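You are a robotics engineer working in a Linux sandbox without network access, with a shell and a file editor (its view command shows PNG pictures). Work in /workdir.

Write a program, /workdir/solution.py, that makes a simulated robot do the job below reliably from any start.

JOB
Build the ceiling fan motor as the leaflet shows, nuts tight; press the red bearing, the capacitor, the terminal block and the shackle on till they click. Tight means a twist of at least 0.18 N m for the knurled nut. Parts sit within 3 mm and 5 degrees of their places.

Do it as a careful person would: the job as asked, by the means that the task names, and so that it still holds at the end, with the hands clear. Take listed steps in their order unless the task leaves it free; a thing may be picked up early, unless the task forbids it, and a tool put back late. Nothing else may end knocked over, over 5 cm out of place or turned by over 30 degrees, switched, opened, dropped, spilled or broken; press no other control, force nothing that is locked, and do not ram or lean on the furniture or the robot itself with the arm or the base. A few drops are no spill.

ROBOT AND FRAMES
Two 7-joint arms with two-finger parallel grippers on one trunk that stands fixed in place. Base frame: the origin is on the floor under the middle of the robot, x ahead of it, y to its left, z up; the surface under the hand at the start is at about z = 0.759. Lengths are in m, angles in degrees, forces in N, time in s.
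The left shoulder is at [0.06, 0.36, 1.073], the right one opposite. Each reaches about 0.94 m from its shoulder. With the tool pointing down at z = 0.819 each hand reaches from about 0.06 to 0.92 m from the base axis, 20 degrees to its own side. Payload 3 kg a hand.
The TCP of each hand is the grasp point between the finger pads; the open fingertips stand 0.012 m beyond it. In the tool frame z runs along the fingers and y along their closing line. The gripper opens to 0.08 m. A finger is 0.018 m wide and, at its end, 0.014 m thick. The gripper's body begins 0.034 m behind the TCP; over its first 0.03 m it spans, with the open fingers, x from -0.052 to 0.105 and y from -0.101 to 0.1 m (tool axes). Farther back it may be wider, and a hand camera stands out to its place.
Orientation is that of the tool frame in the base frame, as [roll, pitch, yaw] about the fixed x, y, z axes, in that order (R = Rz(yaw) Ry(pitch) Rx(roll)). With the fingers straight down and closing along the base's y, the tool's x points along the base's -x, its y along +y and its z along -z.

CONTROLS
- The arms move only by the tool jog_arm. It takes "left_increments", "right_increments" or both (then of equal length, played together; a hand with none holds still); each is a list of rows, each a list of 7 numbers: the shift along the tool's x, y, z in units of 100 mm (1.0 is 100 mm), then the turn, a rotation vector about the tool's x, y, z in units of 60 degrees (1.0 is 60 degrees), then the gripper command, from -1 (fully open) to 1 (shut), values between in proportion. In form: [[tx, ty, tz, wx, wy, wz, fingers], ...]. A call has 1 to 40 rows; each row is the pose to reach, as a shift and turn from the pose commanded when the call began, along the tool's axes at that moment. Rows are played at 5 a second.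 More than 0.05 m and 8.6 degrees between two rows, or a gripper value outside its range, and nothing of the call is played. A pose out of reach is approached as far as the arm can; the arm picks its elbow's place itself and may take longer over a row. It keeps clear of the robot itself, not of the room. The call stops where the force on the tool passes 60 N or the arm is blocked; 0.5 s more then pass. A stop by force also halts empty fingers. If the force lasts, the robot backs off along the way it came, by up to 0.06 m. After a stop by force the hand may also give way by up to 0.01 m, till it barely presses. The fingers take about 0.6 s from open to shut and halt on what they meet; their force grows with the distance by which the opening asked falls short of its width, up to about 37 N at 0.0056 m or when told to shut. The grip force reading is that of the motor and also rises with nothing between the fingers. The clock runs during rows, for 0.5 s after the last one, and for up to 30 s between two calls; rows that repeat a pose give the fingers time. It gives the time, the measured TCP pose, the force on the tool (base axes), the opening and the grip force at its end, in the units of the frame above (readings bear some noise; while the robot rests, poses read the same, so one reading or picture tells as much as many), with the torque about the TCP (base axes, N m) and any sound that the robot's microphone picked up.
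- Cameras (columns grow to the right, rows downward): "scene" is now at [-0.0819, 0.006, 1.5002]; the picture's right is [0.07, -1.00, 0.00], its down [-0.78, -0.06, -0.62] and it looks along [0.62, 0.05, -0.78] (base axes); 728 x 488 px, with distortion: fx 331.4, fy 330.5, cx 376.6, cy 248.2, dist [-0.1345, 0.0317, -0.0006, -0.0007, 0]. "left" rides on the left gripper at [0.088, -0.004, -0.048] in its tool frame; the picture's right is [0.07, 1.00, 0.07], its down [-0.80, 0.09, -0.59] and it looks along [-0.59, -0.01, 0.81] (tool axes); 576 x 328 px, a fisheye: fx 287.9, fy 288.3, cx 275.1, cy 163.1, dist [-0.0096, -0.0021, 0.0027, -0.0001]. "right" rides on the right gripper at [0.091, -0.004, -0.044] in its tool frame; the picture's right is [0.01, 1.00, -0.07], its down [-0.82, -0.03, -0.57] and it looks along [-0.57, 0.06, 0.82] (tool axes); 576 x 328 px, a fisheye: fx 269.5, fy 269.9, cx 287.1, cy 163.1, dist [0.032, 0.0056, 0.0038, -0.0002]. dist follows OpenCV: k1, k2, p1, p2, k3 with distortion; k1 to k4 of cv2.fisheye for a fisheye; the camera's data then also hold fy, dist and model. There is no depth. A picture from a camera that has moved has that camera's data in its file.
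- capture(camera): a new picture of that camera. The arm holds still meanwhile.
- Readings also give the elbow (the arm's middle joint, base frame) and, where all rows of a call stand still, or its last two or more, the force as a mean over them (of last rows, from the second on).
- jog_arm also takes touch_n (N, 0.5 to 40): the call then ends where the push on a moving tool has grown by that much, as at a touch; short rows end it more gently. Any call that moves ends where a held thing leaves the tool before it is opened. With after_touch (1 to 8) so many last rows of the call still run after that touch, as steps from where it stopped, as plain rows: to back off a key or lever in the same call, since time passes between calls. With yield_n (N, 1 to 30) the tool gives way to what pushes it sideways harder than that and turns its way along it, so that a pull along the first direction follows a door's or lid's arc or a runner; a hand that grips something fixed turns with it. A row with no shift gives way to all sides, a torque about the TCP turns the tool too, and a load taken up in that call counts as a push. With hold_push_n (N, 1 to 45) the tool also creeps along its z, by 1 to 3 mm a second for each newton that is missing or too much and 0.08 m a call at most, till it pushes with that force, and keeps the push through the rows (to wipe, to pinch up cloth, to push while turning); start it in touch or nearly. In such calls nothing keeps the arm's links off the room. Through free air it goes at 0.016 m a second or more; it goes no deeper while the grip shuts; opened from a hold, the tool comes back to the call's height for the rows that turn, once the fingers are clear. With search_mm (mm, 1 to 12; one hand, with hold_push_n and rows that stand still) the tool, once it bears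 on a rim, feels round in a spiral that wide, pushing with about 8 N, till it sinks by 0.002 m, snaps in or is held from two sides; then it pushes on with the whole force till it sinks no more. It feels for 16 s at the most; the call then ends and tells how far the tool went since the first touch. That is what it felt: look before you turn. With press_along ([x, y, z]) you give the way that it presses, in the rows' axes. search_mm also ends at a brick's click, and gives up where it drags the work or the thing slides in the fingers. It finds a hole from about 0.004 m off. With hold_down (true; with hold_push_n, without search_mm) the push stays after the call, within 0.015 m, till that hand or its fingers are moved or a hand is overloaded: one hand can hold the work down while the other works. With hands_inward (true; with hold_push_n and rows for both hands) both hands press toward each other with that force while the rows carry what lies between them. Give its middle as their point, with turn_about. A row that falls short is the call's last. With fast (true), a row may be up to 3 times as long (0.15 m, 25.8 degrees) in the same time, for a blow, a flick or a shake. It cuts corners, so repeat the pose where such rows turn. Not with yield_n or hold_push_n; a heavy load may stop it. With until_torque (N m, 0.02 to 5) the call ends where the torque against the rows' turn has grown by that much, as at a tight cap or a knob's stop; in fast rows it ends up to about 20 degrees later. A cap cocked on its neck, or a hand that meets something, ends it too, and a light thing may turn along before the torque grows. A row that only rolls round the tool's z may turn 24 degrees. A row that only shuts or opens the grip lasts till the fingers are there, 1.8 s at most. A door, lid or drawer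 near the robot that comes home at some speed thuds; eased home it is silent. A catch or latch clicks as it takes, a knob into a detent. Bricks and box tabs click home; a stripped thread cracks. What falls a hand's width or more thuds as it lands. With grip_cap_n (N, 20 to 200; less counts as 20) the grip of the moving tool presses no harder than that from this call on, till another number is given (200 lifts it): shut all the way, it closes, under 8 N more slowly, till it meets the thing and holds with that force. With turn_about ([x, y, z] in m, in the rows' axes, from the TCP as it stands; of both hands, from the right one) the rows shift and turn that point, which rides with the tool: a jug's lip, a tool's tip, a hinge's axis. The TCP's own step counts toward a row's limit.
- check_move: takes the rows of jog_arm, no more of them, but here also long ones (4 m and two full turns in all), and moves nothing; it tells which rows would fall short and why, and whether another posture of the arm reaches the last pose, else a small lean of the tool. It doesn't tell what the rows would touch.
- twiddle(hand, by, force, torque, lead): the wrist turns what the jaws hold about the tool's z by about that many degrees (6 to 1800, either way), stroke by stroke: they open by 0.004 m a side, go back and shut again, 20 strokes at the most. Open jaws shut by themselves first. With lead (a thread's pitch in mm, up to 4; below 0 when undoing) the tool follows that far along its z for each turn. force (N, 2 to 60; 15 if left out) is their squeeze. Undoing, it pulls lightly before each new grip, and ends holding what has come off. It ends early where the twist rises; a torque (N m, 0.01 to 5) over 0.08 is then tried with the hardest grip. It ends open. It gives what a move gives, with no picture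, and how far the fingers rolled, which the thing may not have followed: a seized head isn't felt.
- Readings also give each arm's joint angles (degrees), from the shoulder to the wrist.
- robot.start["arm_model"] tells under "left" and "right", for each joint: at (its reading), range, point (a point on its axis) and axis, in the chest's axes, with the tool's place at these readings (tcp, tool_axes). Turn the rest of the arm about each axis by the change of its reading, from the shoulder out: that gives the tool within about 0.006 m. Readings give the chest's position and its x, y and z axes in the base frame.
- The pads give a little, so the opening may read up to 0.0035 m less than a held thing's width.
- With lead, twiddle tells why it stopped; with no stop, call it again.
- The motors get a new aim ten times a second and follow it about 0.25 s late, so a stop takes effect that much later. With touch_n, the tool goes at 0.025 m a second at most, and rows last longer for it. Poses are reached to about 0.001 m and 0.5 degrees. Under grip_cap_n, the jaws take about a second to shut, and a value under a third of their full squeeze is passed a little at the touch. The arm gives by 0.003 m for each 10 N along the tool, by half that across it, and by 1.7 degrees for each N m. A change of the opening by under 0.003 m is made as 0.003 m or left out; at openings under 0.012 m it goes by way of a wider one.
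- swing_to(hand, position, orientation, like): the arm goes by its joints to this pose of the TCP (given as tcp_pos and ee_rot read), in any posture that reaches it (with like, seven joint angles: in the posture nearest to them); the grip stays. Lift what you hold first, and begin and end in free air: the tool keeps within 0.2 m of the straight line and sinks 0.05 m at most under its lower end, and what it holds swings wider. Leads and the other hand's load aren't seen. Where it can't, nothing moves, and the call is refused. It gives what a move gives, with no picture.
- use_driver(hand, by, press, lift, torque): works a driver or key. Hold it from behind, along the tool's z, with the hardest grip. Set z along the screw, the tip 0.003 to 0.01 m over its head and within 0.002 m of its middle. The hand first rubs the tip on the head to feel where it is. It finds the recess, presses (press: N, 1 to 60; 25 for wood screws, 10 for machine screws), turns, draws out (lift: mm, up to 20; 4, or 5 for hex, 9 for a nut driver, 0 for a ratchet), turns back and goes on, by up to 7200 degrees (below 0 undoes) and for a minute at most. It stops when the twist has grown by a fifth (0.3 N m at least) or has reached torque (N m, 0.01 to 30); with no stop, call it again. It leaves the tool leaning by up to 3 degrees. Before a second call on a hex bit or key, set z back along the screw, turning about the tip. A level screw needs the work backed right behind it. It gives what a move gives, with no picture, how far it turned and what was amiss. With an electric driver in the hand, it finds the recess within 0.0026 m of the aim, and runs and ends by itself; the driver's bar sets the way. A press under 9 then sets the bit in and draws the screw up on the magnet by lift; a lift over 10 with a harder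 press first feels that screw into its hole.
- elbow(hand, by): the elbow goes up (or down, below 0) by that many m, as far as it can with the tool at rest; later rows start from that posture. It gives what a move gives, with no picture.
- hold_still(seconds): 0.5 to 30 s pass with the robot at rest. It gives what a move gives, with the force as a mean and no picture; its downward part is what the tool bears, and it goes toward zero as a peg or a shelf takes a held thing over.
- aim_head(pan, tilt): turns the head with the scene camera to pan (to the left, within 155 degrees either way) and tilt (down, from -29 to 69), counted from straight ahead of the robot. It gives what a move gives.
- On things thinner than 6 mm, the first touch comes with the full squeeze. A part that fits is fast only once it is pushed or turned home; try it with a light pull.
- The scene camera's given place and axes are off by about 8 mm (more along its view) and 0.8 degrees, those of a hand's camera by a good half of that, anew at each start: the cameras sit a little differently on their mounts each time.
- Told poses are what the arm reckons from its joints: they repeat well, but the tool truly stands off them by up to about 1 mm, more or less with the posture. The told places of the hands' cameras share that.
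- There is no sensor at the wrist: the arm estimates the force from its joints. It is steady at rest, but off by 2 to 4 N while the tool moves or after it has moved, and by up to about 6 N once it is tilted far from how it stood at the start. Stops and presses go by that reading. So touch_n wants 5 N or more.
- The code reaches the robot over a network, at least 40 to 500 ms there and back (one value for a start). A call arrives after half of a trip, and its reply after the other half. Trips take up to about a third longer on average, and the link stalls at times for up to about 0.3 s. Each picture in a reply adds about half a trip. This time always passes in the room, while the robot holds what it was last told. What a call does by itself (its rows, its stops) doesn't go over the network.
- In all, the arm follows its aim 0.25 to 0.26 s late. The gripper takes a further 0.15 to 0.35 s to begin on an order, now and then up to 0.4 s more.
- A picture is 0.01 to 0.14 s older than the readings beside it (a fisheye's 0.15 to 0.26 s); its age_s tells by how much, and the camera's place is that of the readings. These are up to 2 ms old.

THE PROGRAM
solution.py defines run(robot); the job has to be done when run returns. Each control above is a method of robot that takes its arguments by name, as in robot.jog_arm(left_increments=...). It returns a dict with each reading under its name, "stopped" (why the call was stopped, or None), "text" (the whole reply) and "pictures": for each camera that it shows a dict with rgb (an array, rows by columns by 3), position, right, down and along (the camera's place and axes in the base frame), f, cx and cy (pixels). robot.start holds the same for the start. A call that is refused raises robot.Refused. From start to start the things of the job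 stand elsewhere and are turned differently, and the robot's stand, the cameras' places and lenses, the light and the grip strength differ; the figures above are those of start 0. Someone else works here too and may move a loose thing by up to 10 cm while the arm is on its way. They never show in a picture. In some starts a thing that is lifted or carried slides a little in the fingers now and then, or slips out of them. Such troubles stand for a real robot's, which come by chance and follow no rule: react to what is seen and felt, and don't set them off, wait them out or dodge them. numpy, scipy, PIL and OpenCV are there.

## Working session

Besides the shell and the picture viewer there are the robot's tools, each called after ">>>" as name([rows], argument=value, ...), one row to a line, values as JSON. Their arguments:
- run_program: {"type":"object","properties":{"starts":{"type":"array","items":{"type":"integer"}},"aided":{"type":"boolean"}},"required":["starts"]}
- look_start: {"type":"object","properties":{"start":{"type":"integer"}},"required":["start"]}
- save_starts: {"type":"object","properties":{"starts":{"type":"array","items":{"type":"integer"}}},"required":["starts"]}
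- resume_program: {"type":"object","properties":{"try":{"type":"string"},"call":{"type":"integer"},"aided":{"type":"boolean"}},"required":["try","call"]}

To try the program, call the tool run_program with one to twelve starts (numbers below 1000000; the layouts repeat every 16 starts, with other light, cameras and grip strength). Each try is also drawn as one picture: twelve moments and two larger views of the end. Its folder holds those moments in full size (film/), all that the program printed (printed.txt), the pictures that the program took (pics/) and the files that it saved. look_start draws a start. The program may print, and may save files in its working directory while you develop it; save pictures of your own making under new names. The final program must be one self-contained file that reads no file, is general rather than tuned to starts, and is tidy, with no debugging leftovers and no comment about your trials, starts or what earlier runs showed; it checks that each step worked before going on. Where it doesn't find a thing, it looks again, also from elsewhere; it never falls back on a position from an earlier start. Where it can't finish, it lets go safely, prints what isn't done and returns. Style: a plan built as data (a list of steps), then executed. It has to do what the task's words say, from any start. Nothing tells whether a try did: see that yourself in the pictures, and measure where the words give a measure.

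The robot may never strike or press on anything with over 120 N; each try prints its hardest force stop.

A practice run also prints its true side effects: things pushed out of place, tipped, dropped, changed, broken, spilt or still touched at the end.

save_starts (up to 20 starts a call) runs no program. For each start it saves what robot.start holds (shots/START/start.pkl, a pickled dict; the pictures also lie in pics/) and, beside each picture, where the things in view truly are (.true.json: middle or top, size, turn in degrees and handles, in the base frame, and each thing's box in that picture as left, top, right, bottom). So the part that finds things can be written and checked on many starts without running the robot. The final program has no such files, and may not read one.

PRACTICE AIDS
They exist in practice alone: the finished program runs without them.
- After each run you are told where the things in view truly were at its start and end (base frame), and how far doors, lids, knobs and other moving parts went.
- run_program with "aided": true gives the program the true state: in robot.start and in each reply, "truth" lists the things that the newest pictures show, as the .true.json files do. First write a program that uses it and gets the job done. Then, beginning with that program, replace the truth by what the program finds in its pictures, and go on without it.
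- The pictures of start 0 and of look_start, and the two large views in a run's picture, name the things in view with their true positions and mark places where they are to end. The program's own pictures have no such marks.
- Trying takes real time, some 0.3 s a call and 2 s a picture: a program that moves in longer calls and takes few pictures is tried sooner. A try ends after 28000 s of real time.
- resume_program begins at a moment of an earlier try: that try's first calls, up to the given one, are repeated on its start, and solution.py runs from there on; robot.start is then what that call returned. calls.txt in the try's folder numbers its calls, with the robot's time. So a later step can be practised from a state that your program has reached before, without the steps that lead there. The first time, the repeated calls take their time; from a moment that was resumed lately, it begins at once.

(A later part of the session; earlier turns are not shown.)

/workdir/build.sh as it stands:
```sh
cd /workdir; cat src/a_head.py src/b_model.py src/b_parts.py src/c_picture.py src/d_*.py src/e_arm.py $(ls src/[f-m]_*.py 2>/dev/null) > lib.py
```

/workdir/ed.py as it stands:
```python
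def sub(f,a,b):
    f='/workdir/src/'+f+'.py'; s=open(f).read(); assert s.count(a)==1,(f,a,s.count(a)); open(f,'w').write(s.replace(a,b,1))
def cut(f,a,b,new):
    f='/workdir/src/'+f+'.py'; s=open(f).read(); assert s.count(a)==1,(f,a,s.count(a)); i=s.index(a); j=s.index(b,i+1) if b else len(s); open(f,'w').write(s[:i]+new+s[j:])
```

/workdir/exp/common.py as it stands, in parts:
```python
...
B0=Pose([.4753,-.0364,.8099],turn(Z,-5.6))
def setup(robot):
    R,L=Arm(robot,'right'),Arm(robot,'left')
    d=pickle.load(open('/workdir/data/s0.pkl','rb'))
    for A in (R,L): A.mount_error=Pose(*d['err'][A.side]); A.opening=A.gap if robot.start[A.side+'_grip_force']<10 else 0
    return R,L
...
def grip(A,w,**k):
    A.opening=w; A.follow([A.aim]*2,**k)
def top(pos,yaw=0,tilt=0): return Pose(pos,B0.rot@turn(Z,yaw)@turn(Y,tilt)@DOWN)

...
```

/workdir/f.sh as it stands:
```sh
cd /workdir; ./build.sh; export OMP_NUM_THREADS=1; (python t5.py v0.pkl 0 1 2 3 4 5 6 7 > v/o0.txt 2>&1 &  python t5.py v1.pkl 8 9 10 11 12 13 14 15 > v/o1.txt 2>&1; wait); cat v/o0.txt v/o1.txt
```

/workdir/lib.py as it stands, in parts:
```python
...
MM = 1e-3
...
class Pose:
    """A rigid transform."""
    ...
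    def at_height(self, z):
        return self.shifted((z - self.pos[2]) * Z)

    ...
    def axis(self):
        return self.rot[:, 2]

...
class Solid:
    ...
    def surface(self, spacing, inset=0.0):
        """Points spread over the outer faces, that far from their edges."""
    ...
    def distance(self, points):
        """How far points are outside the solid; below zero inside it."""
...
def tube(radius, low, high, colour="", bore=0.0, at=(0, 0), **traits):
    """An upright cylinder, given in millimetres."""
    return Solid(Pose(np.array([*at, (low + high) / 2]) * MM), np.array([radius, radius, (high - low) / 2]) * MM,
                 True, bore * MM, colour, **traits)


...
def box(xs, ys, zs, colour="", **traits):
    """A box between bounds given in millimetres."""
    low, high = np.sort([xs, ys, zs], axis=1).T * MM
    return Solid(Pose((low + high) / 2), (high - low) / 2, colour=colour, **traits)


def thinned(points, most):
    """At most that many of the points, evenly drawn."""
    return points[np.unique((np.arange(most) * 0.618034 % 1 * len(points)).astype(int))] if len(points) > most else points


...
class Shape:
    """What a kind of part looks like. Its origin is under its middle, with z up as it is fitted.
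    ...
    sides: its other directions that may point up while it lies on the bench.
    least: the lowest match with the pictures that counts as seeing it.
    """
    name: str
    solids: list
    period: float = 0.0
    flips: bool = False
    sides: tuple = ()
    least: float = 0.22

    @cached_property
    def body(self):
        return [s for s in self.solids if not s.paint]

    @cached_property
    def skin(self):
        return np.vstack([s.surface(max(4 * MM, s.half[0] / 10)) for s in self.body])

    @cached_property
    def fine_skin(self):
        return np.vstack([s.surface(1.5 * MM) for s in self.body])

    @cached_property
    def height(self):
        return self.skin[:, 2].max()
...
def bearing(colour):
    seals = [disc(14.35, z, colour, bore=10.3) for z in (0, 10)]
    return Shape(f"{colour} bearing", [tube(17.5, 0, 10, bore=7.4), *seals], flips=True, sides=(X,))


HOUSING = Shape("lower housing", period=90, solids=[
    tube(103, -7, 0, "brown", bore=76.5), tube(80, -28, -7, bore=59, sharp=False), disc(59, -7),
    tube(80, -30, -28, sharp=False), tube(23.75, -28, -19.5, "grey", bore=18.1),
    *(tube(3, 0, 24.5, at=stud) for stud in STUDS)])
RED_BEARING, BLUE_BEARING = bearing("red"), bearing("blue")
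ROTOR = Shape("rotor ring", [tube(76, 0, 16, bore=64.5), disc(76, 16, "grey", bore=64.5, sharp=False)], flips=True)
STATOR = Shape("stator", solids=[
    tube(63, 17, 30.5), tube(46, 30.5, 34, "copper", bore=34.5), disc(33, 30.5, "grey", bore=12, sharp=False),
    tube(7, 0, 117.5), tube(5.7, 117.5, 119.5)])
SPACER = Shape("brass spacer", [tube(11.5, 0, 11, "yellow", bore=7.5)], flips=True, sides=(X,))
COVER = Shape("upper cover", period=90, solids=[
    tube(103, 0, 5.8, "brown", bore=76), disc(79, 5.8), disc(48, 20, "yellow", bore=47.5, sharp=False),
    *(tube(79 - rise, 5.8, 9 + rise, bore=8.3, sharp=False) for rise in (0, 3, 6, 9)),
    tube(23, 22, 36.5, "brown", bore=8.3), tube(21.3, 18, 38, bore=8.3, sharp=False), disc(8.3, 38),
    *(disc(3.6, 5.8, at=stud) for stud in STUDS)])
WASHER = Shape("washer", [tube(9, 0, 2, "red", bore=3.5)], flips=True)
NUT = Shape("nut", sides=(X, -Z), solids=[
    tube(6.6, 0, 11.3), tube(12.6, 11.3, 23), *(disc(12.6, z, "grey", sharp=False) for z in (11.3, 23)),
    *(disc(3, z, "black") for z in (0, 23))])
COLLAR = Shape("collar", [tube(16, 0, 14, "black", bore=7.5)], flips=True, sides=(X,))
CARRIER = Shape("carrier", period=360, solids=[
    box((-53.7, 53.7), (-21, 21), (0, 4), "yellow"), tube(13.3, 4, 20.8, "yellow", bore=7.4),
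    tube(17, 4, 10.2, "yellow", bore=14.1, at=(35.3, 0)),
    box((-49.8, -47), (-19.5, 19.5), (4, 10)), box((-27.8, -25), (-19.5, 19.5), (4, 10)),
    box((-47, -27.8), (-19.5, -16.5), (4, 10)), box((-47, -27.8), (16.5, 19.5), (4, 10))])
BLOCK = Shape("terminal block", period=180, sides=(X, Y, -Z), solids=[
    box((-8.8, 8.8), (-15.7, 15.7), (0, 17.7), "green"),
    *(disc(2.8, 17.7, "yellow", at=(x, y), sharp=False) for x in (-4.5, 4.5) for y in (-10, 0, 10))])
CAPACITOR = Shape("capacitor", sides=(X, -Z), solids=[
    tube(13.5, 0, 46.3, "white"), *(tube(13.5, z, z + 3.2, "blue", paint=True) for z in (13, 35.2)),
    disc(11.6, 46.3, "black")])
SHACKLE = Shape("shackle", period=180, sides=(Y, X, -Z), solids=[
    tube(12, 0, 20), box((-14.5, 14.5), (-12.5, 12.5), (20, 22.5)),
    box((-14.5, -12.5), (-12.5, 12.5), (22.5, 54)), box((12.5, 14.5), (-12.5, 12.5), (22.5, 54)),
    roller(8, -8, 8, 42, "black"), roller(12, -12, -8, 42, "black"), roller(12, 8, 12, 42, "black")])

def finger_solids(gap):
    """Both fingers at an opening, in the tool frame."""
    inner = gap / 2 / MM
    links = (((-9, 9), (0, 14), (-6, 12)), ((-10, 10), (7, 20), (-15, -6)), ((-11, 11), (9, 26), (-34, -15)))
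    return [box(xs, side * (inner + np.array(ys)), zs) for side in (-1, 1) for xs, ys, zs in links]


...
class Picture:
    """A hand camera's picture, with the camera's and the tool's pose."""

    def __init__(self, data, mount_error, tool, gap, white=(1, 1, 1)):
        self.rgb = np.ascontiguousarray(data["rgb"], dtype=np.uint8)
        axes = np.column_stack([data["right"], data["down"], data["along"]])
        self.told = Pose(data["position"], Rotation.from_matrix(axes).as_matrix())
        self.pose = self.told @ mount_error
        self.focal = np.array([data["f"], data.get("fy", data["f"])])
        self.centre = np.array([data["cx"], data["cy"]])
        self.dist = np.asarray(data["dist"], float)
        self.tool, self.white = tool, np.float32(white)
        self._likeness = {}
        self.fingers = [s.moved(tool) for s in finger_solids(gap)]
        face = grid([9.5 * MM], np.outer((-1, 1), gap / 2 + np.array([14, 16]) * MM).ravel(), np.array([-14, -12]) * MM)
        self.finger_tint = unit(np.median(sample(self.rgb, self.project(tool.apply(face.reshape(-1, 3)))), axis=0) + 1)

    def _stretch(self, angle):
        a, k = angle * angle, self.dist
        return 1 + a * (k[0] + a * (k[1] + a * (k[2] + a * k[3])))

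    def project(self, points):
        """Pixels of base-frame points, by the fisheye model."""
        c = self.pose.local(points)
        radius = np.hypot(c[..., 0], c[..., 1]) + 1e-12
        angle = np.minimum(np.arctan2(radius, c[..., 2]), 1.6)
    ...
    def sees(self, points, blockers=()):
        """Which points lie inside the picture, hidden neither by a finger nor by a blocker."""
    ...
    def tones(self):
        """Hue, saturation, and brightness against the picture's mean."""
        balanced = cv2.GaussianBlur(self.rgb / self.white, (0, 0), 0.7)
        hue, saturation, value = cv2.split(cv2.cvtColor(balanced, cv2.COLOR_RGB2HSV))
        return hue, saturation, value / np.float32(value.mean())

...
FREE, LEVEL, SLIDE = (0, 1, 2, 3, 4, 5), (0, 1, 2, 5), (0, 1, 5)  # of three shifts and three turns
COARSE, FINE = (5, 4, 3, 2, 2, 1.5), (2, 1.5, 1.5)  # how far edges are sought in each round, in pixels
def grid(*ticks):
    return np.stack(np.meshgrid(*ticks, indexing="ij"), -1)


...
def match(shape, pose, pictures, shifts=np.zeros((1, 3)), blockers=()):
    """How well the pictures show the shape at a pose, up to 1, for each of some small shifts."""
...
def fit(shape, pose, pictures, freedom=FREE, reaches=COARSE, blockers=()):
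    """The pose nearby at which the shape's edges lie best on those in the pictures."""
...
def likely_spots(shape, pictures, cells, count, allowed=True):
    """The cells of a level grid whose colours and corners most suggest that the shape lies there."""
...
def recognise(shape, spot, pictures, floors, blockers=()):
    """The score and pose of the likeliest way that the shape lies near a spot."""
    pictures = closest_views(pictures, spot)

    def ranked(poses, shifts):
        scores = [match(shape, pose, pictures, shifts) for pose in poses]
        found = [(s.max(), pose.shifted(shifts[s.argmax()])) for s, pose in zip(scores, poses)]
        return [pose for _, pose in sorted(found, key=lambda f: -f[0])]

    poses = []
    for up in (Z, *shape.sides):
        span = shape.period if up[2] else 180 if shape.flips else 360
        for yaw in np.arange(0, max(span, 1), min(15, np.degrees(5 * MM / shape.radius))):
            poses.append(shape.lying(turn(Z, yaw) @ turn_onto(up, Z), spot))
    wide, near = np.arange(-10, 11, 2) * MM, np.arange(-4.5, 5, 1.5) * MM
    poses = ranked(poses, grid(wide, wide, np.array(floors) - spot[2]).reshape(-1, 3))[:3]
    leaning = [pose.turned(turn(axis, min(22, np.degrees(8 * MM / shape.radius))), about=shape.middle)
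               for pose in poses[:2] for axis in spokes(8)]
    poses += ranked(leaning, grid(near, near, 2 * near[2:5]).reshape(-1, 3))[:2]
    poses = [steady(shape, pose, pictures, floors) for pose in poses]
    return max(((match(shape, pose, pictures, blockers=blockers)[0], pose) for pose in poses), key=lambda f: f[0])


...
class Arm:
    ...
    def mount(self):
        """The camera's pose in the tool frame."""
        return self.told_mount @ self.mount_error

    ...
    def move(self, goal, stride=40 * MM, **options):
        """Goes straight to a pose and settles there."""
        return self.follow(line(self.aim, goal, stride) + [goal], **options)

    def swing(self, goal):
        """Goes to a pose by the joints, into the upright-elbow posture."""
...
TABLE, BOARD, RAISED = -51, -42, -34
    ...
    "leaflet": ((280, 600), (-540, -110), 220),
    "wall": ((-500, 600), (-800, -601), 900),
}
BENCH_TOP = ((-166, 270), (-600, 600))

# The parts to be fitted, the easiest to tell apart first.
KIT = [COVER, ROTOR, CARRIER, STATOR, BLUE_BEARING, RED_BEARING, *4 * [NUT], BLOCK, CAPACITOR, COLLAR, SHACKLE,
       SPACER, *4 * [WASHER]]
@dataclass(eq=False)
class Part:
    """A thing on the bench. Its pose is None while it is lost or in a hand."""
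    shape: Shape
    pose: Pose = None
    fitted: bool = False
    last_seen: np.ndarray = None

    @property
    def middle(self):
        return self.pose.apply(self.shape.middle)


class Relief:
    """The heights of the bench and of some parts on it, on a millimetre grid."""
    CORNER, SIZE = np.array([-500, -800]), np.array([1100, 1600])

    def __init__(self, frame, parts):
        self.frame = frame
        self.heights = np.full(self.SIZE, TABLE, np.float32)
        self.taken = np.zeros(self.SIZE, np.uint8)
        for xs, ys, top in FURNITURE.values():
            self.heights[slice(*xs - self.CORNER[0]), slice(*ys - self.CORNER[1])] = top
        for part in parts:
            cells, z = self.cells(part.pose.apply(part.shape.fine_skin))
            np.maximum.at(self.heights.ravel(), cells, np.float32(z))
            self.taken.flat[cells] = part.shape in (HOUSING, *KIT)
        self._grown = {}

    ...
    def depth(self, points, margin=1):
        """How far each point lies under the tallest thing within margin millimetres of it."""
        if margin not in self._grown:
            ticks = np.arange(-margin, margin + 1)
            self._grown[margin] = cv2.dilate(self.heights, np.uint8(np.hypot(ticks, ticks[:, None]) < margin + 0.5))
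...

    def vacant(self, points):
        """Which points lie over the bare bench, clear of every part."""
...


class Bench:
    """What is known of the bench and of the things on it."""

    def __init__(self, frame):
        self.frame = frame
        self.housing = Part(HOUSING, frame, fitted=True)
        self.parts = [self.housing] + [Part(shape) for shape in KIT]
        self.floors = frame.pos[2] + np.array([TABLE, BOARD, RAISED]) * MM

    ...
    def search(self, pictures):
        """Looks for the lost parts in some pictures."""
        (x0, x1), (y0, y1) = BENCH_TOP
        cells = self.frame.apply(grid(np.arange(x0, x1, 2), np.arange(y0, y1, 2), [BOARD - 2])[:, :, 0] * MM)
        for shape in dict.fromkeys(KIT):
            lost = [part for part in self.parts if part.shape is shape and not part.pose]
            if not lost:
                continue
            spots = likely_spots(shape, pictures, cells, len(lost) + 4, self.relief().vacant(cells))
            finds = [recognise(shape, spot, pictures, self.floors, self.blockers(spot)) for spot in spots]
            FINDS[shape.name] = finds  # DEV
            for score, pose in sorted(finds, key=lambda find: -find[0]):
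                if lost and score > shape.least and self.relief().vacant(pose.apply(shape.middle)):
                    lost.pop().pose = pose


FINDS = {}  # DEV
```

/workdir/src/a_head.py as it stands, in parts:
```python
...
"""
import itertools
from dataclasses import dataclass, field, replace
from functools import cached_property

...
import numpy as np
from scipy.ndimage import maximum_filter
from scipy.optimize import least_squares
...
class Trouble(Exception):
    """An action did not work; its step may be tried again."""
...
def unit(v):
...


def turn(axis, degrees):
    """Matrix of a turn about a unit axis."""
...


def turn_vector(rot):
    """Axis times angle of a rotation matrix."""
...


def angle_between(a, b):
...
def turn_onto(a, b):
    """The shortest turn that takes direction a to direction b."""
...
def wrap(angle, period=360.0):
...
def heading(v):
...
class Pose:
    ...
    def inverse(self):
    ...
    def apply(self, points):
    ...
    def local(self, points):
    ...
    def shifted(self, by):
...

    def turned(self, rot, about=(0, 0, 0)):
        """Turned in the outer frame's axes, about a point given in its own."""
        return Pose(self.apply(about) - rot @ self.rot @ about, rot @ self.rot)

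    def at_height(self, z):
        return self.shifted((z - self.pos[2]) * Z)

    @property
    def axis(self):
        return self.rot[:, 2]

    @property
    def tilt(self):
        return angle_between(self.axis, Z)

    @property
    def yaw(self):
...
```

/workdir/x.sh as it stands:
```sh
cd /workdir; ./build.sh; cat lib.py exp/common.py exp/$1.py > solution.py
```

View /workdir/v/a.png

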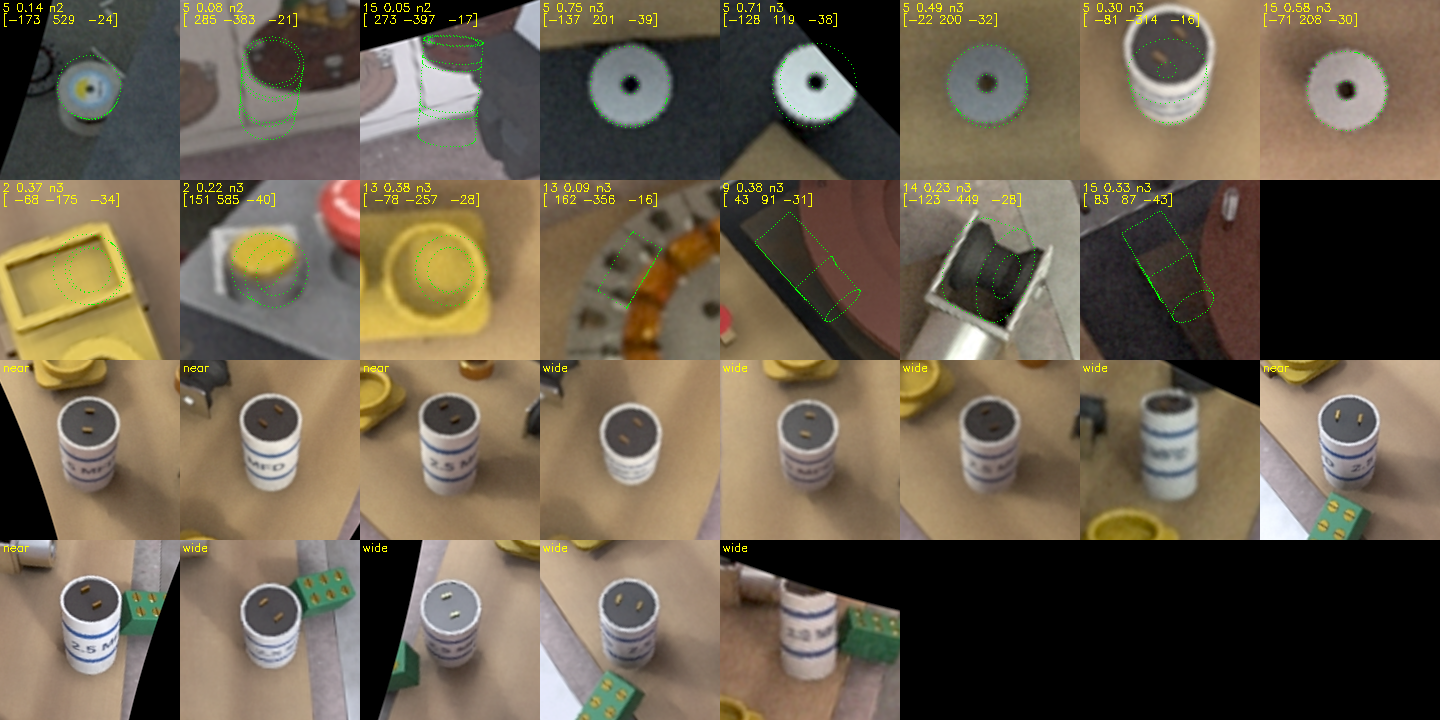

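```bash
cd /workdir && cat > exp/e14.py <<'E'
def run(robot):
    R,L=setup(robot); A=L
    print(A.mount.pos.round(4),A.mount.axis.round(2))
    A.move(A.aim.at_height(.97)); A.swing(top(B0.pos).at_height(.97)); grip(A,0)
    for y,xs in ((0,(-70,-62,-55,30,40,50,60,70,80,90,100,108,114,120,126,134)),(22,(60,95)),(-22,(60,95)),(30,(95,)),(-30,(95,)),(38,(95,)),(-38,(95,))):
        out=[]
        for x in xs:
            r=top([0,0,0]).rot; g=Pose(B0.pos-r@[x*MM,y*MM,0],r)
            A.move(g.at_height(.925)); A.move(g.at_height(.88)); A.move(g.at_height(.845 if abs(x)<92 else .834 if x<113 else .815),1*MM,touch_n=6)
            out.append((x,float(round(906-A.pose.pos[2]*1000,1)) if A.stopped else None)); A.move(A.aim.at_height(.925))
        print(y,out)
E
./x.sh e14
```

```text
(no output)
```

>>> resume_program(try="013_start0", call=203, aided=true)

```text
start 0: the program ran to its end; ended at 693 s after 111 calls; force stops 0; side effects: none; picture: runs/023_start0/film.png
truly, at the start (base frame, m): rotor ring middle [0.569, -0.259, 0.776], turned -96.0 degrees; rewound stator middle [0.555, -0.429, 0.828], turned -96.0 degrees; brass spacer middle [0.443, -0.31, 0.773], turned -96.0 degrees; blue sealed bearing middle [0.449, -0.255, 0.773], turned -96.0 degrees; upper motor cover middle [0.51, 0.423, 0.787], turned -36.0 degrees; red fibre washer middle [0.567, 0.161, 0.777], turned 171.0 degrees; red fibre washer middle [0.557, 0.118, 0.777], turned -160.0 degrees; red fibre washer middle [0.52, 0.168, 0.777], turned 171.0 degrees; red fibre washer middle [0.51, 0.12, 0.777], turned -15.0 degrees; black nylon collar middle [0.357, -0.503, 0.771], turned -64.0 degrees; capacitor carrier middle [0.377, -0.243, 0.786], turned -96.0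 degrees; red sealed bearing middle [0.455, -0.195, 0.773], turned -96.0 degrees; knurled nut middle [0.409, 0.229, 0.779], turned 176.0 degrees; knurled nut middle [0.355, 0.126, 0.779], turned 67.0 degrees; knurled nut middle [0.367, 0.192, 0.779], turned -47.0 degrees; knurled nut middle [0.368, 0.151, 0.779], turned -144.0 degrees
truly, at the end (base frame, m): rewound stator middle [0.475, -0.036, 0.847], turned -95.0 degrees; blue sealed bearing middle [0.476, -0.036, 0.833], turned -102.0 degrees; upper motor cover middle [0.475, -0.036, 0.831], turned -6.0 degrees; red fibre washer middle [0.568, 0.161, 0.777], turned 171.0 degrees; red fibre washer middle [0.557, 0.119, 0.777], turned -160.0 degrees; red fibre washer middle [0.417, 0.035, 0.819], turned 125.0 degrees; black nylon collar middle [0.357, -0.503, 0.771], turned -64.0 degrees; capacitor carrier middle [0.376, -0.243, 0.786], turned -96.0 degrees; knurled nut middle [0.409, 0.23, 0.779], turned 176.0 degrees; knurled nut middle [0.355, 0.126, 0.779], turned 67.0 degrees; knurled nut middle [0.367, 0.192, 0.779], turned -47.0 degrees; knurled nut middle [0.368, 0.151, 0.779], turned -144.0 degrees; can capacitor middle [0.422, -0.363, 0.782], turned -41.0 degrees; terminal block middle [0.459, -0.405, 0.777], turned -152.0 degrees; hanging shackle middle [0.446, -0.47, 0.78], turned -156.0 degrees; lower motor cover middle [0.475, -0.036, 0.806], turned -96.0 degrees
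truly, parts that move: right pause button slides from 0 (shut) to 4 (open) mm: -0 at the start, -0 to -0 on the way, -0 at the end; right emergency stop head turns from 0 (shut) to 45 (open) degrees: -0 at the start, -0 to -0 on the way, -0 at the end; right start button slides from 0 (shut) to 4 (open) mm: -0 at the start, -0 to -0 on the way, -0 at the end
[ 0.0865 -0.0034 -0.0498] [-0.59 -0.02  0.81]
0 [(-70, None), (-62, None), (-55, 45.3), (30, 43.9), (40, None), (50, None), (60, None), (70, None), (80, 56.2), (90, 49.4), (100, 48.3), (108, 60.3), (114, 69.3), (120, None), (126, None), (134, None)]
22 [(60, None), (95, None)]
-22 [(60, None), (95, None)]
30 [(95, None)]
-30 [(95, None)]
38 [(95, None)]
-38 [(95, None)]
```

```bash
cd /workdir
python - <<'E'
from ed import *
# thresholds and helper shapes
sub('b_parts','*seals], flips=True, sides=(X,))','*seals], flips=True, sides=(X,), least=0.33)')
sub('b_parts','Shape("lower housing", period=90,','Shape("lower housing", period=90, least=0.2,')
sub('b_parts','Shape("stator", solids','Shape("stator", least=0.16, sides=(turn(Y, 17) @ Z,), solids')
sub('b_parts','bore=3.5)], flips=True)','bore=3.5)], flips=True, least=0.23)')
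sub('b_parts','Shape("capacitor", sides','Shape("capacitor", least=0.23, sides')
sub('b_parts','''

def finger_solids''','''
# What the washers and the stator lie on at first, below their origins.
PROPS = {WASHER: Shape("stick", [box((-17, 17), (-2.5, 2.5), (-8, -0.5))]),
         STATOR: Shape("stator stand", [tube(26, 0, 17, bore=9)])}


def finger_solids''')
sub('b_model','least: float = 0.22','least: float = 0.28')
sub('b_model','''    @cached_property
    def spacing(self):''','''    @cached_property
    def spins(self):
        """Turns about z that leave it looking the same."""
        return [Pose(rot=turn(Z, yaw)) for yaw in np.arange(0, 360, self.period or 10)]

    @cached_property
    def spacing(self):''')
sub('d_wide',"span = shape.period if up[2] else","span = shape.period if abs(up[2]) == 1 else")
sub('c_picture','def __init__(self, data, mount_error, tool, gap, white=(1, 1, 1)):','def __init__(self, data, mount_error, tool, gap):')
sub('c_picture','        self.tool, self.white = tool, np.float32(white)\n','        self.tool = tool\n')
sub('c_picture','''axis=0) + 1)

''','''axis=0) + 1)
        self.white = self.finger_tint

    def in_tool_frame(self):
        """The same picture, with the tool frame in place of the base frame."""
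        twin, back = copy.copy(self), self.tool.inverse()
        twin.pose, twin.fingers = back @ self.pose, [finger.moved(back) for finger in self.fingers]
        return twin

''')
sub('c_picture','self.rgb / self.white','self.rgb / np.float32(self.white)')
sub('a_head','import itertools\n','import copy\nimport itertools\n')
sub('a_head','import maximum_filter','import grey_dilation, maximum_filter')
sub('a_head','''    @property
    def axis(self):''','''    def offset(self, other):
        """The distance and the angle to another pose."""
        cosine = ((self.rot * other.rot).sum() - 1) / 2
        return np.linalg.norm(self.pos - other.pos), np.degrees(np.arccos(min(1.0, max(-1.0, cosine))))

    def near(self, other, distance, angle):
        return bool(np.all(np.less_equal(self.offset(other), (distance, angle))))

    @property
    def axis(self):''')
E
cat > src/e_arm.py <<'E'
# ------------------------------------------------------------------------- arms

DOWN = np.diag([-1.0, 1.0, -1.0])  # fingers down, the camera on the robot's side
WIDEST = 80 * MM
FINGERTIP = 12 * MM  # beyond the TCP
HALF_PAD = 9 * MM
HAND = [box((-18, 18), (-100, 100), (-40, -32.5)), box((-22, 26), (-103, 103), (-110, -40)),
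        box((-54, -22), (-19, 19), (-83, -42)), tube(52, -270, -108)]


class Kinematics:
    """Forward and inverse kinematics of one arm, with its elbow kept upright."""
    FOLDED = 0.228  # the wrist stays this far from the plumb line of the shoulder

    def __init__(self, model, chest):
        self.rest = np.array(model["at"])
        self.limits = np.array(model["range"])
        self.points = chest.apply(model["point"])
        self.axes = unit(np.array(model["axis"]) @ chest.rot.T)
        self.tool = chest @ Pose(model["tcp"], Rotation.from_matrix(np.transpose(model["tool_axes"])).as_matrix())
        self.shoulder = self.points[0]

    def forward(self, angles):
        """The tool's pose, and a point and the direction of each joint's axis."""
        moved, points, axes = Pose(), [], []
        for point, axis, change in zip(self.points, self.axes, angles - self.rest):
            points.append(moved.apply(point))
            axes.append(moved.rot @ axis)
            rot = turn(axis, change)
            moved = moved @ Pose(point - rot @ point, rot)
        return moved @ self.tool, np.array(points), np.array(axes)

    def guess(self, goal):
        """Joint angles with the arm toward a pose and the tool turned as in it."""
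        angles = np.array([heading(goal.pos - 0.2 * goal.axis - self.shoulder), 0, 0, 125, 0, 55, 0])
        axes = self.forward(angles)[2]
        angles[4] = turn_vector(turn_onto(axes[5], unit(np.cross(axes[4], goal.axis)))) @ axes[4]
        angles[5] = angle_between(axes[4], goal.axis)
        tool, _, axes = self.forward(angles)
        angles[6] = turn_vector(goal.rot @ tool.rot.T) @ axes[6]
        return angles

    def solve(self, goal, margin=10):
        """Joint angles for a tool pose, or None where it cannot be reached with ease."""
        angles, free = self.guess(goal), [0, 1, 3, 4, 5, 6]
        for _ in range(30):
            tool, points, axes = self.forward(angles)
            error = np.r_[goal.pos - tool.pos, 0.2 * cv2.Rodrigues(goal.rot @ tool.rot.T)[0].ravel()]
            if np.linalg.norm(error) < 0.3 * MM:
                angles[6] = self.limits[6].mean() + wrap(angles[6] - self.limits[6].mean())
                room = np.delete(np.minimum(angles - self.limits[:, 0], self.limits[:, 1] - angles), 3)
                unfolded = np.linalg.norm((points[4] - self.shoulder)[:2]) - self.FOLDED
                easy = min(*room, angles[3] - 40, angles[5] - 5, unfolded / MM + 8) > margin
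                return angles if easy else None
            jacobian = np.c_[np.cross(axes, tool.pos - points), 0.2 * axes][free].T
            step = np.degrees(np.linalg.solve(jacobian.T @ jacobian + 1e-5 * np.eye(6), jacobian.T @ error))
            angles[free] += step * min(1, 20 / np.abs(step).max())
        return None


class Arm:
    """One arm with its gripper and hand camera."""

    def __init__(self, robot, side):
        start = robot.start
        self.robot, self.side = robot, side
        self.inward = 1 if side == "right" else -1
        chest = Pose(start["chest position"], np.transpose(start["chest axes"]))
        self.kinematics = Kinematics(start["arm_model"][side], chest)
        self.mount_error, self.tints, self.heard = Pose(), [], ""
        self._read(start)
        self.aim, self.opening = self.pose, WIDEST
        self.told_mount = self.pose.inverse() @ self.look().told
        camera = box((-14, 14), (-14, 14), (-31, -3)).moved(self.told_mount)
        self.body = np.vstack([solid.surface(6 * MM) for solid in (*HAND, camera)])

    def _read(self, reply):
        def reading(name):
            return np.array(reply[f"{self.side}_{name}"], float)

        self.pose = Pose(reading("tcp_pos"), Rotation.from_euler("xyz", reading("ee_rot"), degrees=True).as_matrix())
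        self.force, self.torque = reading("force"), reading("wrist_torque")
        self.gap, self.angles, self.elbow = float(reading("finger_gap")), reading("joint angles"), reading("elbow")
        self.stopped = reply["stopped"]
        self.heard += " ".join(line for line in reply["text"].splitlines() if "heard" in line)
        self.reply = reply  # DEV
        log_reply(self)  # DEV

    @property
    def mount(self):
        """The camera's pose in the tool frame."""
        return self.told_mount @ self.mount_error

    def outline(self, gap):
        """Points all over the hand at an opening, in the tool frame."""
        return np.vstack([finger_points(gap), self.body])

    def strain(self, tool):
        """A cost that grows as a tool pose departs from the arm's easiest."""
        out = tool.pos - self.kinematics.shoulder
        easiest = Pose(rot=turn(Z, heading(out) + 20 * self.inward) @ DOWN)
        return (tool.offset(easiest)[1] / 70) ** 2 + 40 * max(0.0, np.linalg.norm(out[:2]) - 0.5)

    def look(self):
        data = self.robot.capture(camera=self.side)["pictures"][self.side]
        picture = Picture(data, self.mount_error, self.pose, self.gap)
        if self.gap > 0.9 * WIDEST or not self.tints:
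            self.tints.append(picture.finger_tint)
        picture.white = np.median(self.tints, axis=0)
        log_picture(self, picture, data)  # DEV
        return picture

    def _rows(self, poses):
        """As many of the poses as one call takes, as its argument."""
        grip, rows = float(np.clip(1 - 2 * self.opening / WIDEST, -1, 1)), []
        for pose in poses[:40]:
            step = self.aim.inverse() @ pose
            swing = turn_vector(step.rot)
            if np.linalg.norm(swing) > 170:
                break
            rows.append([*(step.pos * 10).tolist(), *(swing / 60).tolist(), grip])
        return {f"{self.side}_increments": rows}, len(rows)

    def can_follow(self, poses):
        reply = self.robot.check_move(**self._rows(poses[::-1][::len(poses) // 20 + 1][::-1])[0])
        if "short" in reply["text"]: log("check_move", reply["text"])  # DEV
        return "short" not in reply["text"]

    def follow(self, poses, **options):
        """Plays poses as rows; tells whether all were played."""
        while poses:
            rows, count = self._rows(poses)
            self._read(self.robot.jog_arm(**rows, **options))
            self.aim, poses = poses[count - 1], poses[count:]
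            fell_short = not self.aim.near(self.pose, 22 * MM, 4)
            if self.stopped or fell_short or "hold_push_n" in options:
                self.aim = self.pose.shifted(-0.3 * MM * self.force[2] * Z * (self.force[2] > 5))
                return not (self.stopped or fell_short)
        return True

    def move(self, goal, stride=40 * MM, **options):
        """Goes straight to a pose."""
        return self.follow(line(self.aim, goal, stride) + [goal], **options)

    def settle(self, goal):
        """Goes to a pose in free air, and takes up what the arm misses it by."""
        if not self.aim.near(goal, 0.05 * MM, 0.05):
            self.move(goal, 10 * MM)
        for _ in range(3):
            if self.pose.near(goal, 0.15 * MM, 0.15):
                break
            self.aim = self.pose
            self.move(goal, 10 * MM)

    def grip(self, opening):
        self.opening = opening
        self.follow([self.aim] * 2)

    def swing(self, goal):
        """Goes to a pose by the joints, into the upright-elbow posture."""
        angles = self.kinematics.solve(goal, margin=0)
        if angles is None:
            raise Trouble("a pose is out of reach")
        euler = Rotation.from_matrix(goal.rot).as_euler("xyz", degrees=True)
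        self._read(self.robot.swing_to(hand=self.side, position=goal.pos.tolist(),
                                       orientation=euler.tolist(), like=angles.tolist()))
        self.aim = self.pose if self.stopped else goal


@lru_cache(maxsize=64)
def finger_points(gap):
    return np.vstack([solid.surface(3 * MM) for solid in finger_solids(gap)])


def line(start, goal, stride, swing=7.5):
    """Evenly spaced poses from just after start to goal."""
    shift, spin = goal.pos - start.pos, turn_vector(goal.rot @ start.rot.T)
    count = int(max(1, np.ceil(np.linalg.norm(shift) / stride), np.ceil(np.linalg.norm(spin) / swing)))
    return [start.shifted(shift * k / count).turned(turn(spin, k / count)) for k in range(1, count + 1)]


def paced(path, stride):
    """Rows along a chain of poses, about a stride apart, that begin and end gently."""
    fine = [pose for a, b in zip(path, path[1:]) for pose in line(a, b, stride / 8, 1.0)]
    rows = [path[0]]
    for k, (pose, following) in enumerate(zip(fine, fine[1:])):
        share = min(1.0, 0.3 + min(k, len(fine) - k) / 20)
        if not rows[-1].near(following, share * stride, share * 8):
            rows.append(pose)
    return rows[1:] + [path[-1]] * 2


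E
sed -i 's/^from functools import cached_property/from functools import cached_property, lru_cache/' src/a_head.py
python - <<'E'
from ed import *
sub('f_bench','''    "wall": ((-500, 600), (-800, -601), 900),
}
''','''}
WALL = -601
''')
sub('f_bench','*4 * [NUT], BLOCK, CAPACITOR, COLLAR','BLOCK, CAPACITOR, *4 * [NUT], COLLAR')
cut('f_bench','class Part:','class Relief','''class Part:
    """A thing on the bench. Its pose is None while it is lost or in a hand.

    seat: once it is fitted, where it belongs in the housing's frame.
    """
    shape: Shape
    pose: Pose = None
    seat: Pose = None
    last_seen: np.ndarray = None

    @property
    def middle(self):
        return self.pose.apply(self.shape.middle)

    def lose(self, where):
        self.pose, self.last_seen = None, where


''')
sub('f_bench','def __init__(self, frame, parts):','def __init__(self, frame, parts, floor=TABLE):')
sub('f_bench','np.full(self.SIZE, TABLE,','np.full(self.SIZE, floor,')
sub('f_bench','self.CORNER[1])] = top','self.CORNER[1])] = max(top, floor)')
cut('f_bench','class Bench:',None,'''@lru_cache(maxsize=2)
def joined(parts):
    """One shape for several fitted parts."""
    return Shape("motor", [solid.moved(part.seat) for part in parts for solid in part.shape.solids], period=90)


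class Bench:
    """What is known of the bench and of the things on it."""

    def __init__(self, frame):
        self.frame = frame
        self.housing = Part(HOUSING, frame, seat=Pose())
        self.parts = [self.housing] + [Part(shape) for shape in KIT]
        self.floors = frame.pos[2] + np.array([TABLE, BOARD, RAISED]) * MM

    def known(self, without=None):
        return [part for part in self.parts if part.pose and part is not without]

    def lost(self, without=None):
        return [part for part in self.parts if not part.pose and part is not without]

    def fitted(self, shape=None):
        return [part for part in self.parts if part.seat and shape in (None, part.shape)]

    def relief(self, without=None):
        return Relief(self.frame, self.known(without))

    def airspace(self, without=None):
        """The relief, raised everywhere to the height of the tallest lost part."""
        floor = max([TABLE] + [BOARD + part.shape.height / MM for part in self.lost(without)])
        return Relief(self.frame, self.known(without), floor)

    def wall_gap(self, points):
        return self.frame.local(points)[..., 1].min(-1) - WALL * MM

    def blockers(self, point, without=None):
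        """The solids of the parts round a point."""
        near = [p for p in self.known(without) if np.linalg.norm(p.middle - point) < p.shape.radius + 70 * MM]
        return [solid.moved(part.pose) for part in near for solid in part.shape.body]

    def has_room(self, shape, pose):
        """Whether a part could be there: over the bench, and not inside another part."""
        middle, skin = pose.apply(shape.middle), pose.apply(thinned(shape.skin, 200))
        inside = np.any([solid.distance(skin) < -0.7 * MM for solid in self.blockers(middle)], axis=0)
        over = all(low < value < high for value, (low, high) in zip(self.frame.local(middle) / MM, BENCH_TOP))
        return over and inside.mean() < 0.04

    def search(self, pictures, on_parts=False):
        """Looks in some pictures for the lost parts, on the bare bench or on top of other parts."""
        (x0, x1), (y0, y1) = BENCH_TOP
        cells = self.frame.apply(grid(np.arange(x0, x1, 2), np.arange(y0, y1, 2), [BOARD - 2])[:, :, 0] * MM)
        for shape in dict.fromkeys(part.shape for part in self.lost()):
            lost, relief = [part for part in self.lost() if part.shape is shape], self.relief()
            if on_parts:
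                cells[..., 2] += relief.depth(cells, 3)
            spots = likely_spots(shape, pictures, cells, len(lost) + 4 + 4 * on_parts, relief.vacant(cells) != on_parts)
            finds = [recognise(shape, spot, pictures, spot[2] + np.array([-8, -4, 0, 4]) * MM if on_parts else self.floors,
                               self.blockers(spot)) for spot in spots]
            FINDS[shape.name] = finds  # DEV
            for score, pose in sorted(finds, key=lambda find: -find[0]):
                fits_in = self.has_room(shape, pose) and (on_parts or relief.vacant(pose.apply(shape.middle)))
                if lost and score > shape.least and fits_in:
                    lost.pop().pose, relief = pose, None
                    relief = self.relief()
                    log("found", shape.name, pose.apply(shape.middle), "tilt", pose.tilt, [round(float(f[0]), 2) for f in finds])  # DEV

    def add_props(self):
        """Notes the sticks and the stand under the parts that still lie on theirs."""
        for part in self.known():
            raised = part.shape is STATOR or part.pose.pos[2] > self.floors[1:].mean()
            if part.shape in PROPS and raised and part.pose.tilt < 10:
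                self.parts.append(Part(PROPS[part.shape], Pose(part.pose.pos, self.frame.rot)))

    def take_stock(self, pictures):
        """Counts those loose parts as lost whose places the pictures show to be empty."""
        ticks = np.arange(-4, 5) * MM
        for part in self.known():
            if part.seat or part.shape not in KIT:
                continue
            skin, blockers = part.pose.apply(thinned(part.shape.skin, 60)), self.blockers(part.middle, part)
            witnesses = [p for p in pictures
                         if np.linalg.norm(p.pose.pos - part.middle) < 0.3 and p.sees(skin, blockers).mean() > 0.85]
            scores = [match(part.shape, part.pose, [p], grid(ticks, ticks, [0]).reshape(-1, 3), blockers).max()
                      for p in witnesses]
            if scores and max(scores) < 0.6 * part.shape.least:
                log("missing", part.shape.name, scores)  # DEV
                part.lose(part.middle)

    def track_motor(self, pictures, guide=None, blockers=()):
        """Follows the housing, which stands loose, and then the fitted part that guides the next one."""
        large = tuple(part for part in self.fitted() if part.shape.radius > 60 * MM)
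        motor, before = joined(large), self.housing.pose
        small = [s.moved(part.pose) for part in self.known() if part not in large for s in part.shape.body
                 if np.linalg.norm(part.middle - before.pos) < 0.13]
        hiding = [*blockers, *small]
        ticks = np.arange(-12, 13) * MM
        shifts = grid(ticks, ticks, [0]).reshape(-1, 3)
        scores = match(motor, before, pictures, shifts, hiding)
        if scores.max() < HOUSING.least:
            log("motor not seen", scores.max())  # DEV
            return False
        change = fit(motor, before.shifted(shifts[scores.argmax()]), pictures, SLIDE, COARSE, hiding) @ before.inverse()
        for part in self.fitted():
            part.pose = change @ part.pose
        log("motor", scores.max(), self.housing.pose.pos, "moved", self.housing.pose.pos - before.pos, change.yaw)  # DEV
        for part in self.fitted(guide) if guide else ():
            before = part.pose  # DEV
            part.pose = fit(guide, part.pose, pictures, SLIDE, FINE, [*blockers, *self.blockers(part.middle, part)])
            log("  guide", guide.name, part.pose.pos - before.pos, part.pose.yaw - before.yaw)  # DEV
        return True

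    def free_spot(self, part):
        """A point on a board with much room round it, not far from a part."""
        relief = self.relief(without=part)
        room = cv2.distanceTransform(np.uint8(relief.heights == BOARD), cv2.DIST_L2, 3)[::5, ::5] * MM
        spots = self.frame.apply((grid(*map(np.arange, room.shape), [0])[:, :, 0] * 5 + (*Relief.CORNER, BOARD)) * MM)
        merit = (np.minimum(room, part.shape.radius + 50 * MM) - 0.05 * np.linalg.norm(spots - part.middle, axis=2)
                 - 0.2 * np.abs(spots[..., 0] - 0.5) - (room < part.shape.radius / 2))
        return spots.reshape(-1, 3)[merit.argmax()]


''')
sub('f_bench','''                    lost.pop().pose, relief = pose, None
''','''                    lost.pop().pose = pose
''')
E
cat > src/g_grasp.py <<'E'
# ------------------------------------------------------------------------- grasps

@dataclass
class Grasp:
    """A way to hold a part: the tool's pose in the part's frame, and the width between the pads.

    grounded: whether the fingertips have to be set down on what the part lies on.
    """
    tool: Pose
    width: float
    cost: float
    grounded: bool = False


def pinches(width, low, pitches, best=0, rolls=(0,), yaws=(0,), depth=9, off_axis=0.0, cost=0):
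    """Grasps across a part's axis, in millimetres. The pads reach down to low and past the axis by depth."""
    grasps = []
    for yaw, pitch, roll in itertools.product(yaws, pitches, rolls):
        rot = turn(Z, yaw) @ turn(X, roll) @ turn(Y, pitch) @ DOWN
        pinch = np.array([0, off_axis, low + depth * abs(rot[2, 2])]) * MM + HALF_PAD * abs(rot[2, 0]) * Z
        tool = Pose(pinch - rot[:, 2] * (FINGERTIP - depth * MM), rot)
        grasps.append(Grasp(tool, width * MM, cost + 0.15 * abs(pitch - best) + 1.5 * abs(roll), grounded=0 < low < 1))
    return grasps


SLIGHT, STEEP = (0, 15, -15, 30, -30), (0, 15, -15, 30, -30, 45, -45, 60, -60, 75, -75, 90, -90)
GRASPS = {
    RED_BEARING: pinches(35, 4.5, STEEP[:7], depth=4),
    ROTOR: pinches(11.5, 1.5, SLIGHT[:3], yaws=(0, 180), off_axis=70.25),
    STATOR: pinches(14, 95, SLIGHT),
    SPACER: pinches(23, 2.5, STEEP[:7]),
    BLUE_BEARING: pinches(35, 2, STEEP[:7]),
    COVER: pinches(46, 21.5, (*SLIGHT, 45), best=45, yaws=range(0, 90, 15)),
    WASHER: (pinches(18, -3, SLIGHT[:3], rolls=(0, 4, -4, 8, -8), depth=4)
             + pinches(18, 0.8, (0,), depth=1, cost=40)),
    NUT: pinches(25, 10.5, STEEP, depth=7),
    COLLAR: pinches(32, 4, STEEP[:7], depth=7),
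    CARRIER: pinches(26.6, 7, SLIGHT, yaws=(0, 180), depth=7) + pinches(26.6, 12, SLIGHT, yaws=(90, 270), depth=5, cost=8),
    BLOCK: pinches(31.4, 7.5, STEEP, depth=5) + pinches(17.6, 7.5, STEEP, yaws=(90,), depth=5, cost=2),
    CAPACITOR: pinches(27, 26, STEEP, depth=6),
    SHACKLE: pinches(29, 33, STEEP, yaws=(90,), depth=5) + pinches(25, 33, STEEP, depth=5, cost=4),
}

# Clearance round the hand in millimetres, the room beside each pad, and the cost of working that close.
CLOSENESS = ((6, 8.5 * MM, 0), (3, 5.5 * MM, 5), (1, 3.5 * MM, 20))


@dataclass
class Transfer:
    """How a part gets to a goal: grasp, opening, and the part's end pose in the goal's frame."""
    arm: Arm
    grasp: Grasp
    opening: float
    goal: Pose
    spin: Pose


def within_reach(bench, arm, tool):
    """Whether the arm gets there on its own side of the robot, with its elbow clear of the wall."""
    angles = arm.kinematics.solve(tool) if tool.pos[1] * arm.inward < 0.27 else None
    if angles is None:
        return False
    shoulder, _, _, elbow, wrist, *_ = (bench.wall_gap(point[None]) for point in arm.kinematics.forward(angles)[1])
    return elbow > min(0.13, shoulder - 0.02) and wrist > 0.09


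def plan_transfer(bench, arms, part, goals, drop, shunned=()):
    """The easiest way to take a part and let it go at most drop above one of the goals, or None.

    shunned: tool poses at which taking it has not worked.
    """
    crowded, cleared = bench.relief(), bench.relief(without=part)

    def for_taking(arm, grasp, tool):
        if tool.axis[2] < -0.3 and cleared.depth(tool.apply(finger_points(grasp.width))).max() < 0:
            for margin, slack, cost in CLOSENESS:
                hand = tool.apply(arm.outline(grasp.width + 2 * slack))
                if crowded.depth(hand, margin).max() < 0 and bench.wall_gap(hand) > 2 * margin * MM:
                    repeats = sum(tool.near(other, 30 * MM, 25) for other in shunned)
                    yield cost + arm.strain(tool) + 0.03 * (180 - tool.tilt) + 6 * repeats, grasp.width + 2 * slack
                    return

    def for_leaving(arm, grasp, tool):
        hand = tool.apply(arm.outline(grasp.width + 7 * MM))
        for margin, _, cost in CLOSENESS:
            rise = max(0.0, cleared.depth(hand, margin).max())
            if rise <= drop:
                yield cost + arm.strain(tool) + 3 * rise / drop
                return

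    options = []
    for arm, grasp in itertools.product(arms, GRASPS[part.shape]):
        grips = [(spin, spin @ grasp.tool) for spin in part.shape.spins]
        takes = [(*take, spin, part.pose @ grip) for spin, grip in grips for take in for_taking(arm, grasp, part.pose @ grip)]
        leaves = [(cost, goal, spin, goal @ grip) for goal in goals if takes for spin, grip in grips
                  for cost in for_leaving(arm, grasp, goal @ grip)]
        for (take_cost, opening, first, start), (leave_cost, goal, second, end) in itertools.product(takes, leaves):
            cost = grasp.cost + take_cost + leave_cost + start.offset(end)[1] * (0.3 if part.shape is STATOR else 0.02)
            options.append((cost, start, end, arm, grasp, opening, goal, first, second))
    reaches = lru_cache(maxsize=None)(within_reach)
    for cost, start, end, arm, grasp, opening, goal, first, second in sorted(options, key=lambda option: option[0]):
        if reaches(bench, arm, start) and reaches(bench, arm, end) and reaches(bench, arm, end.shifted(0.1 * Z)):
            log("plan", part.shape.name, arm.side, "cost", cost, "pitch", 180 - grasp.tool.tilt, "open", opening / MM, "yaws", start.yaw - 180, end.yaw - 180, "tilts", 180 - start.tilt, 180 - end.tilt, len(options))  # DEV
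            return Transfer(arm, replace(grasp, tool=first @ grasp.tool), opening, goal, second @ first.inverse())
    return None


E
```

```text
(no output)
```

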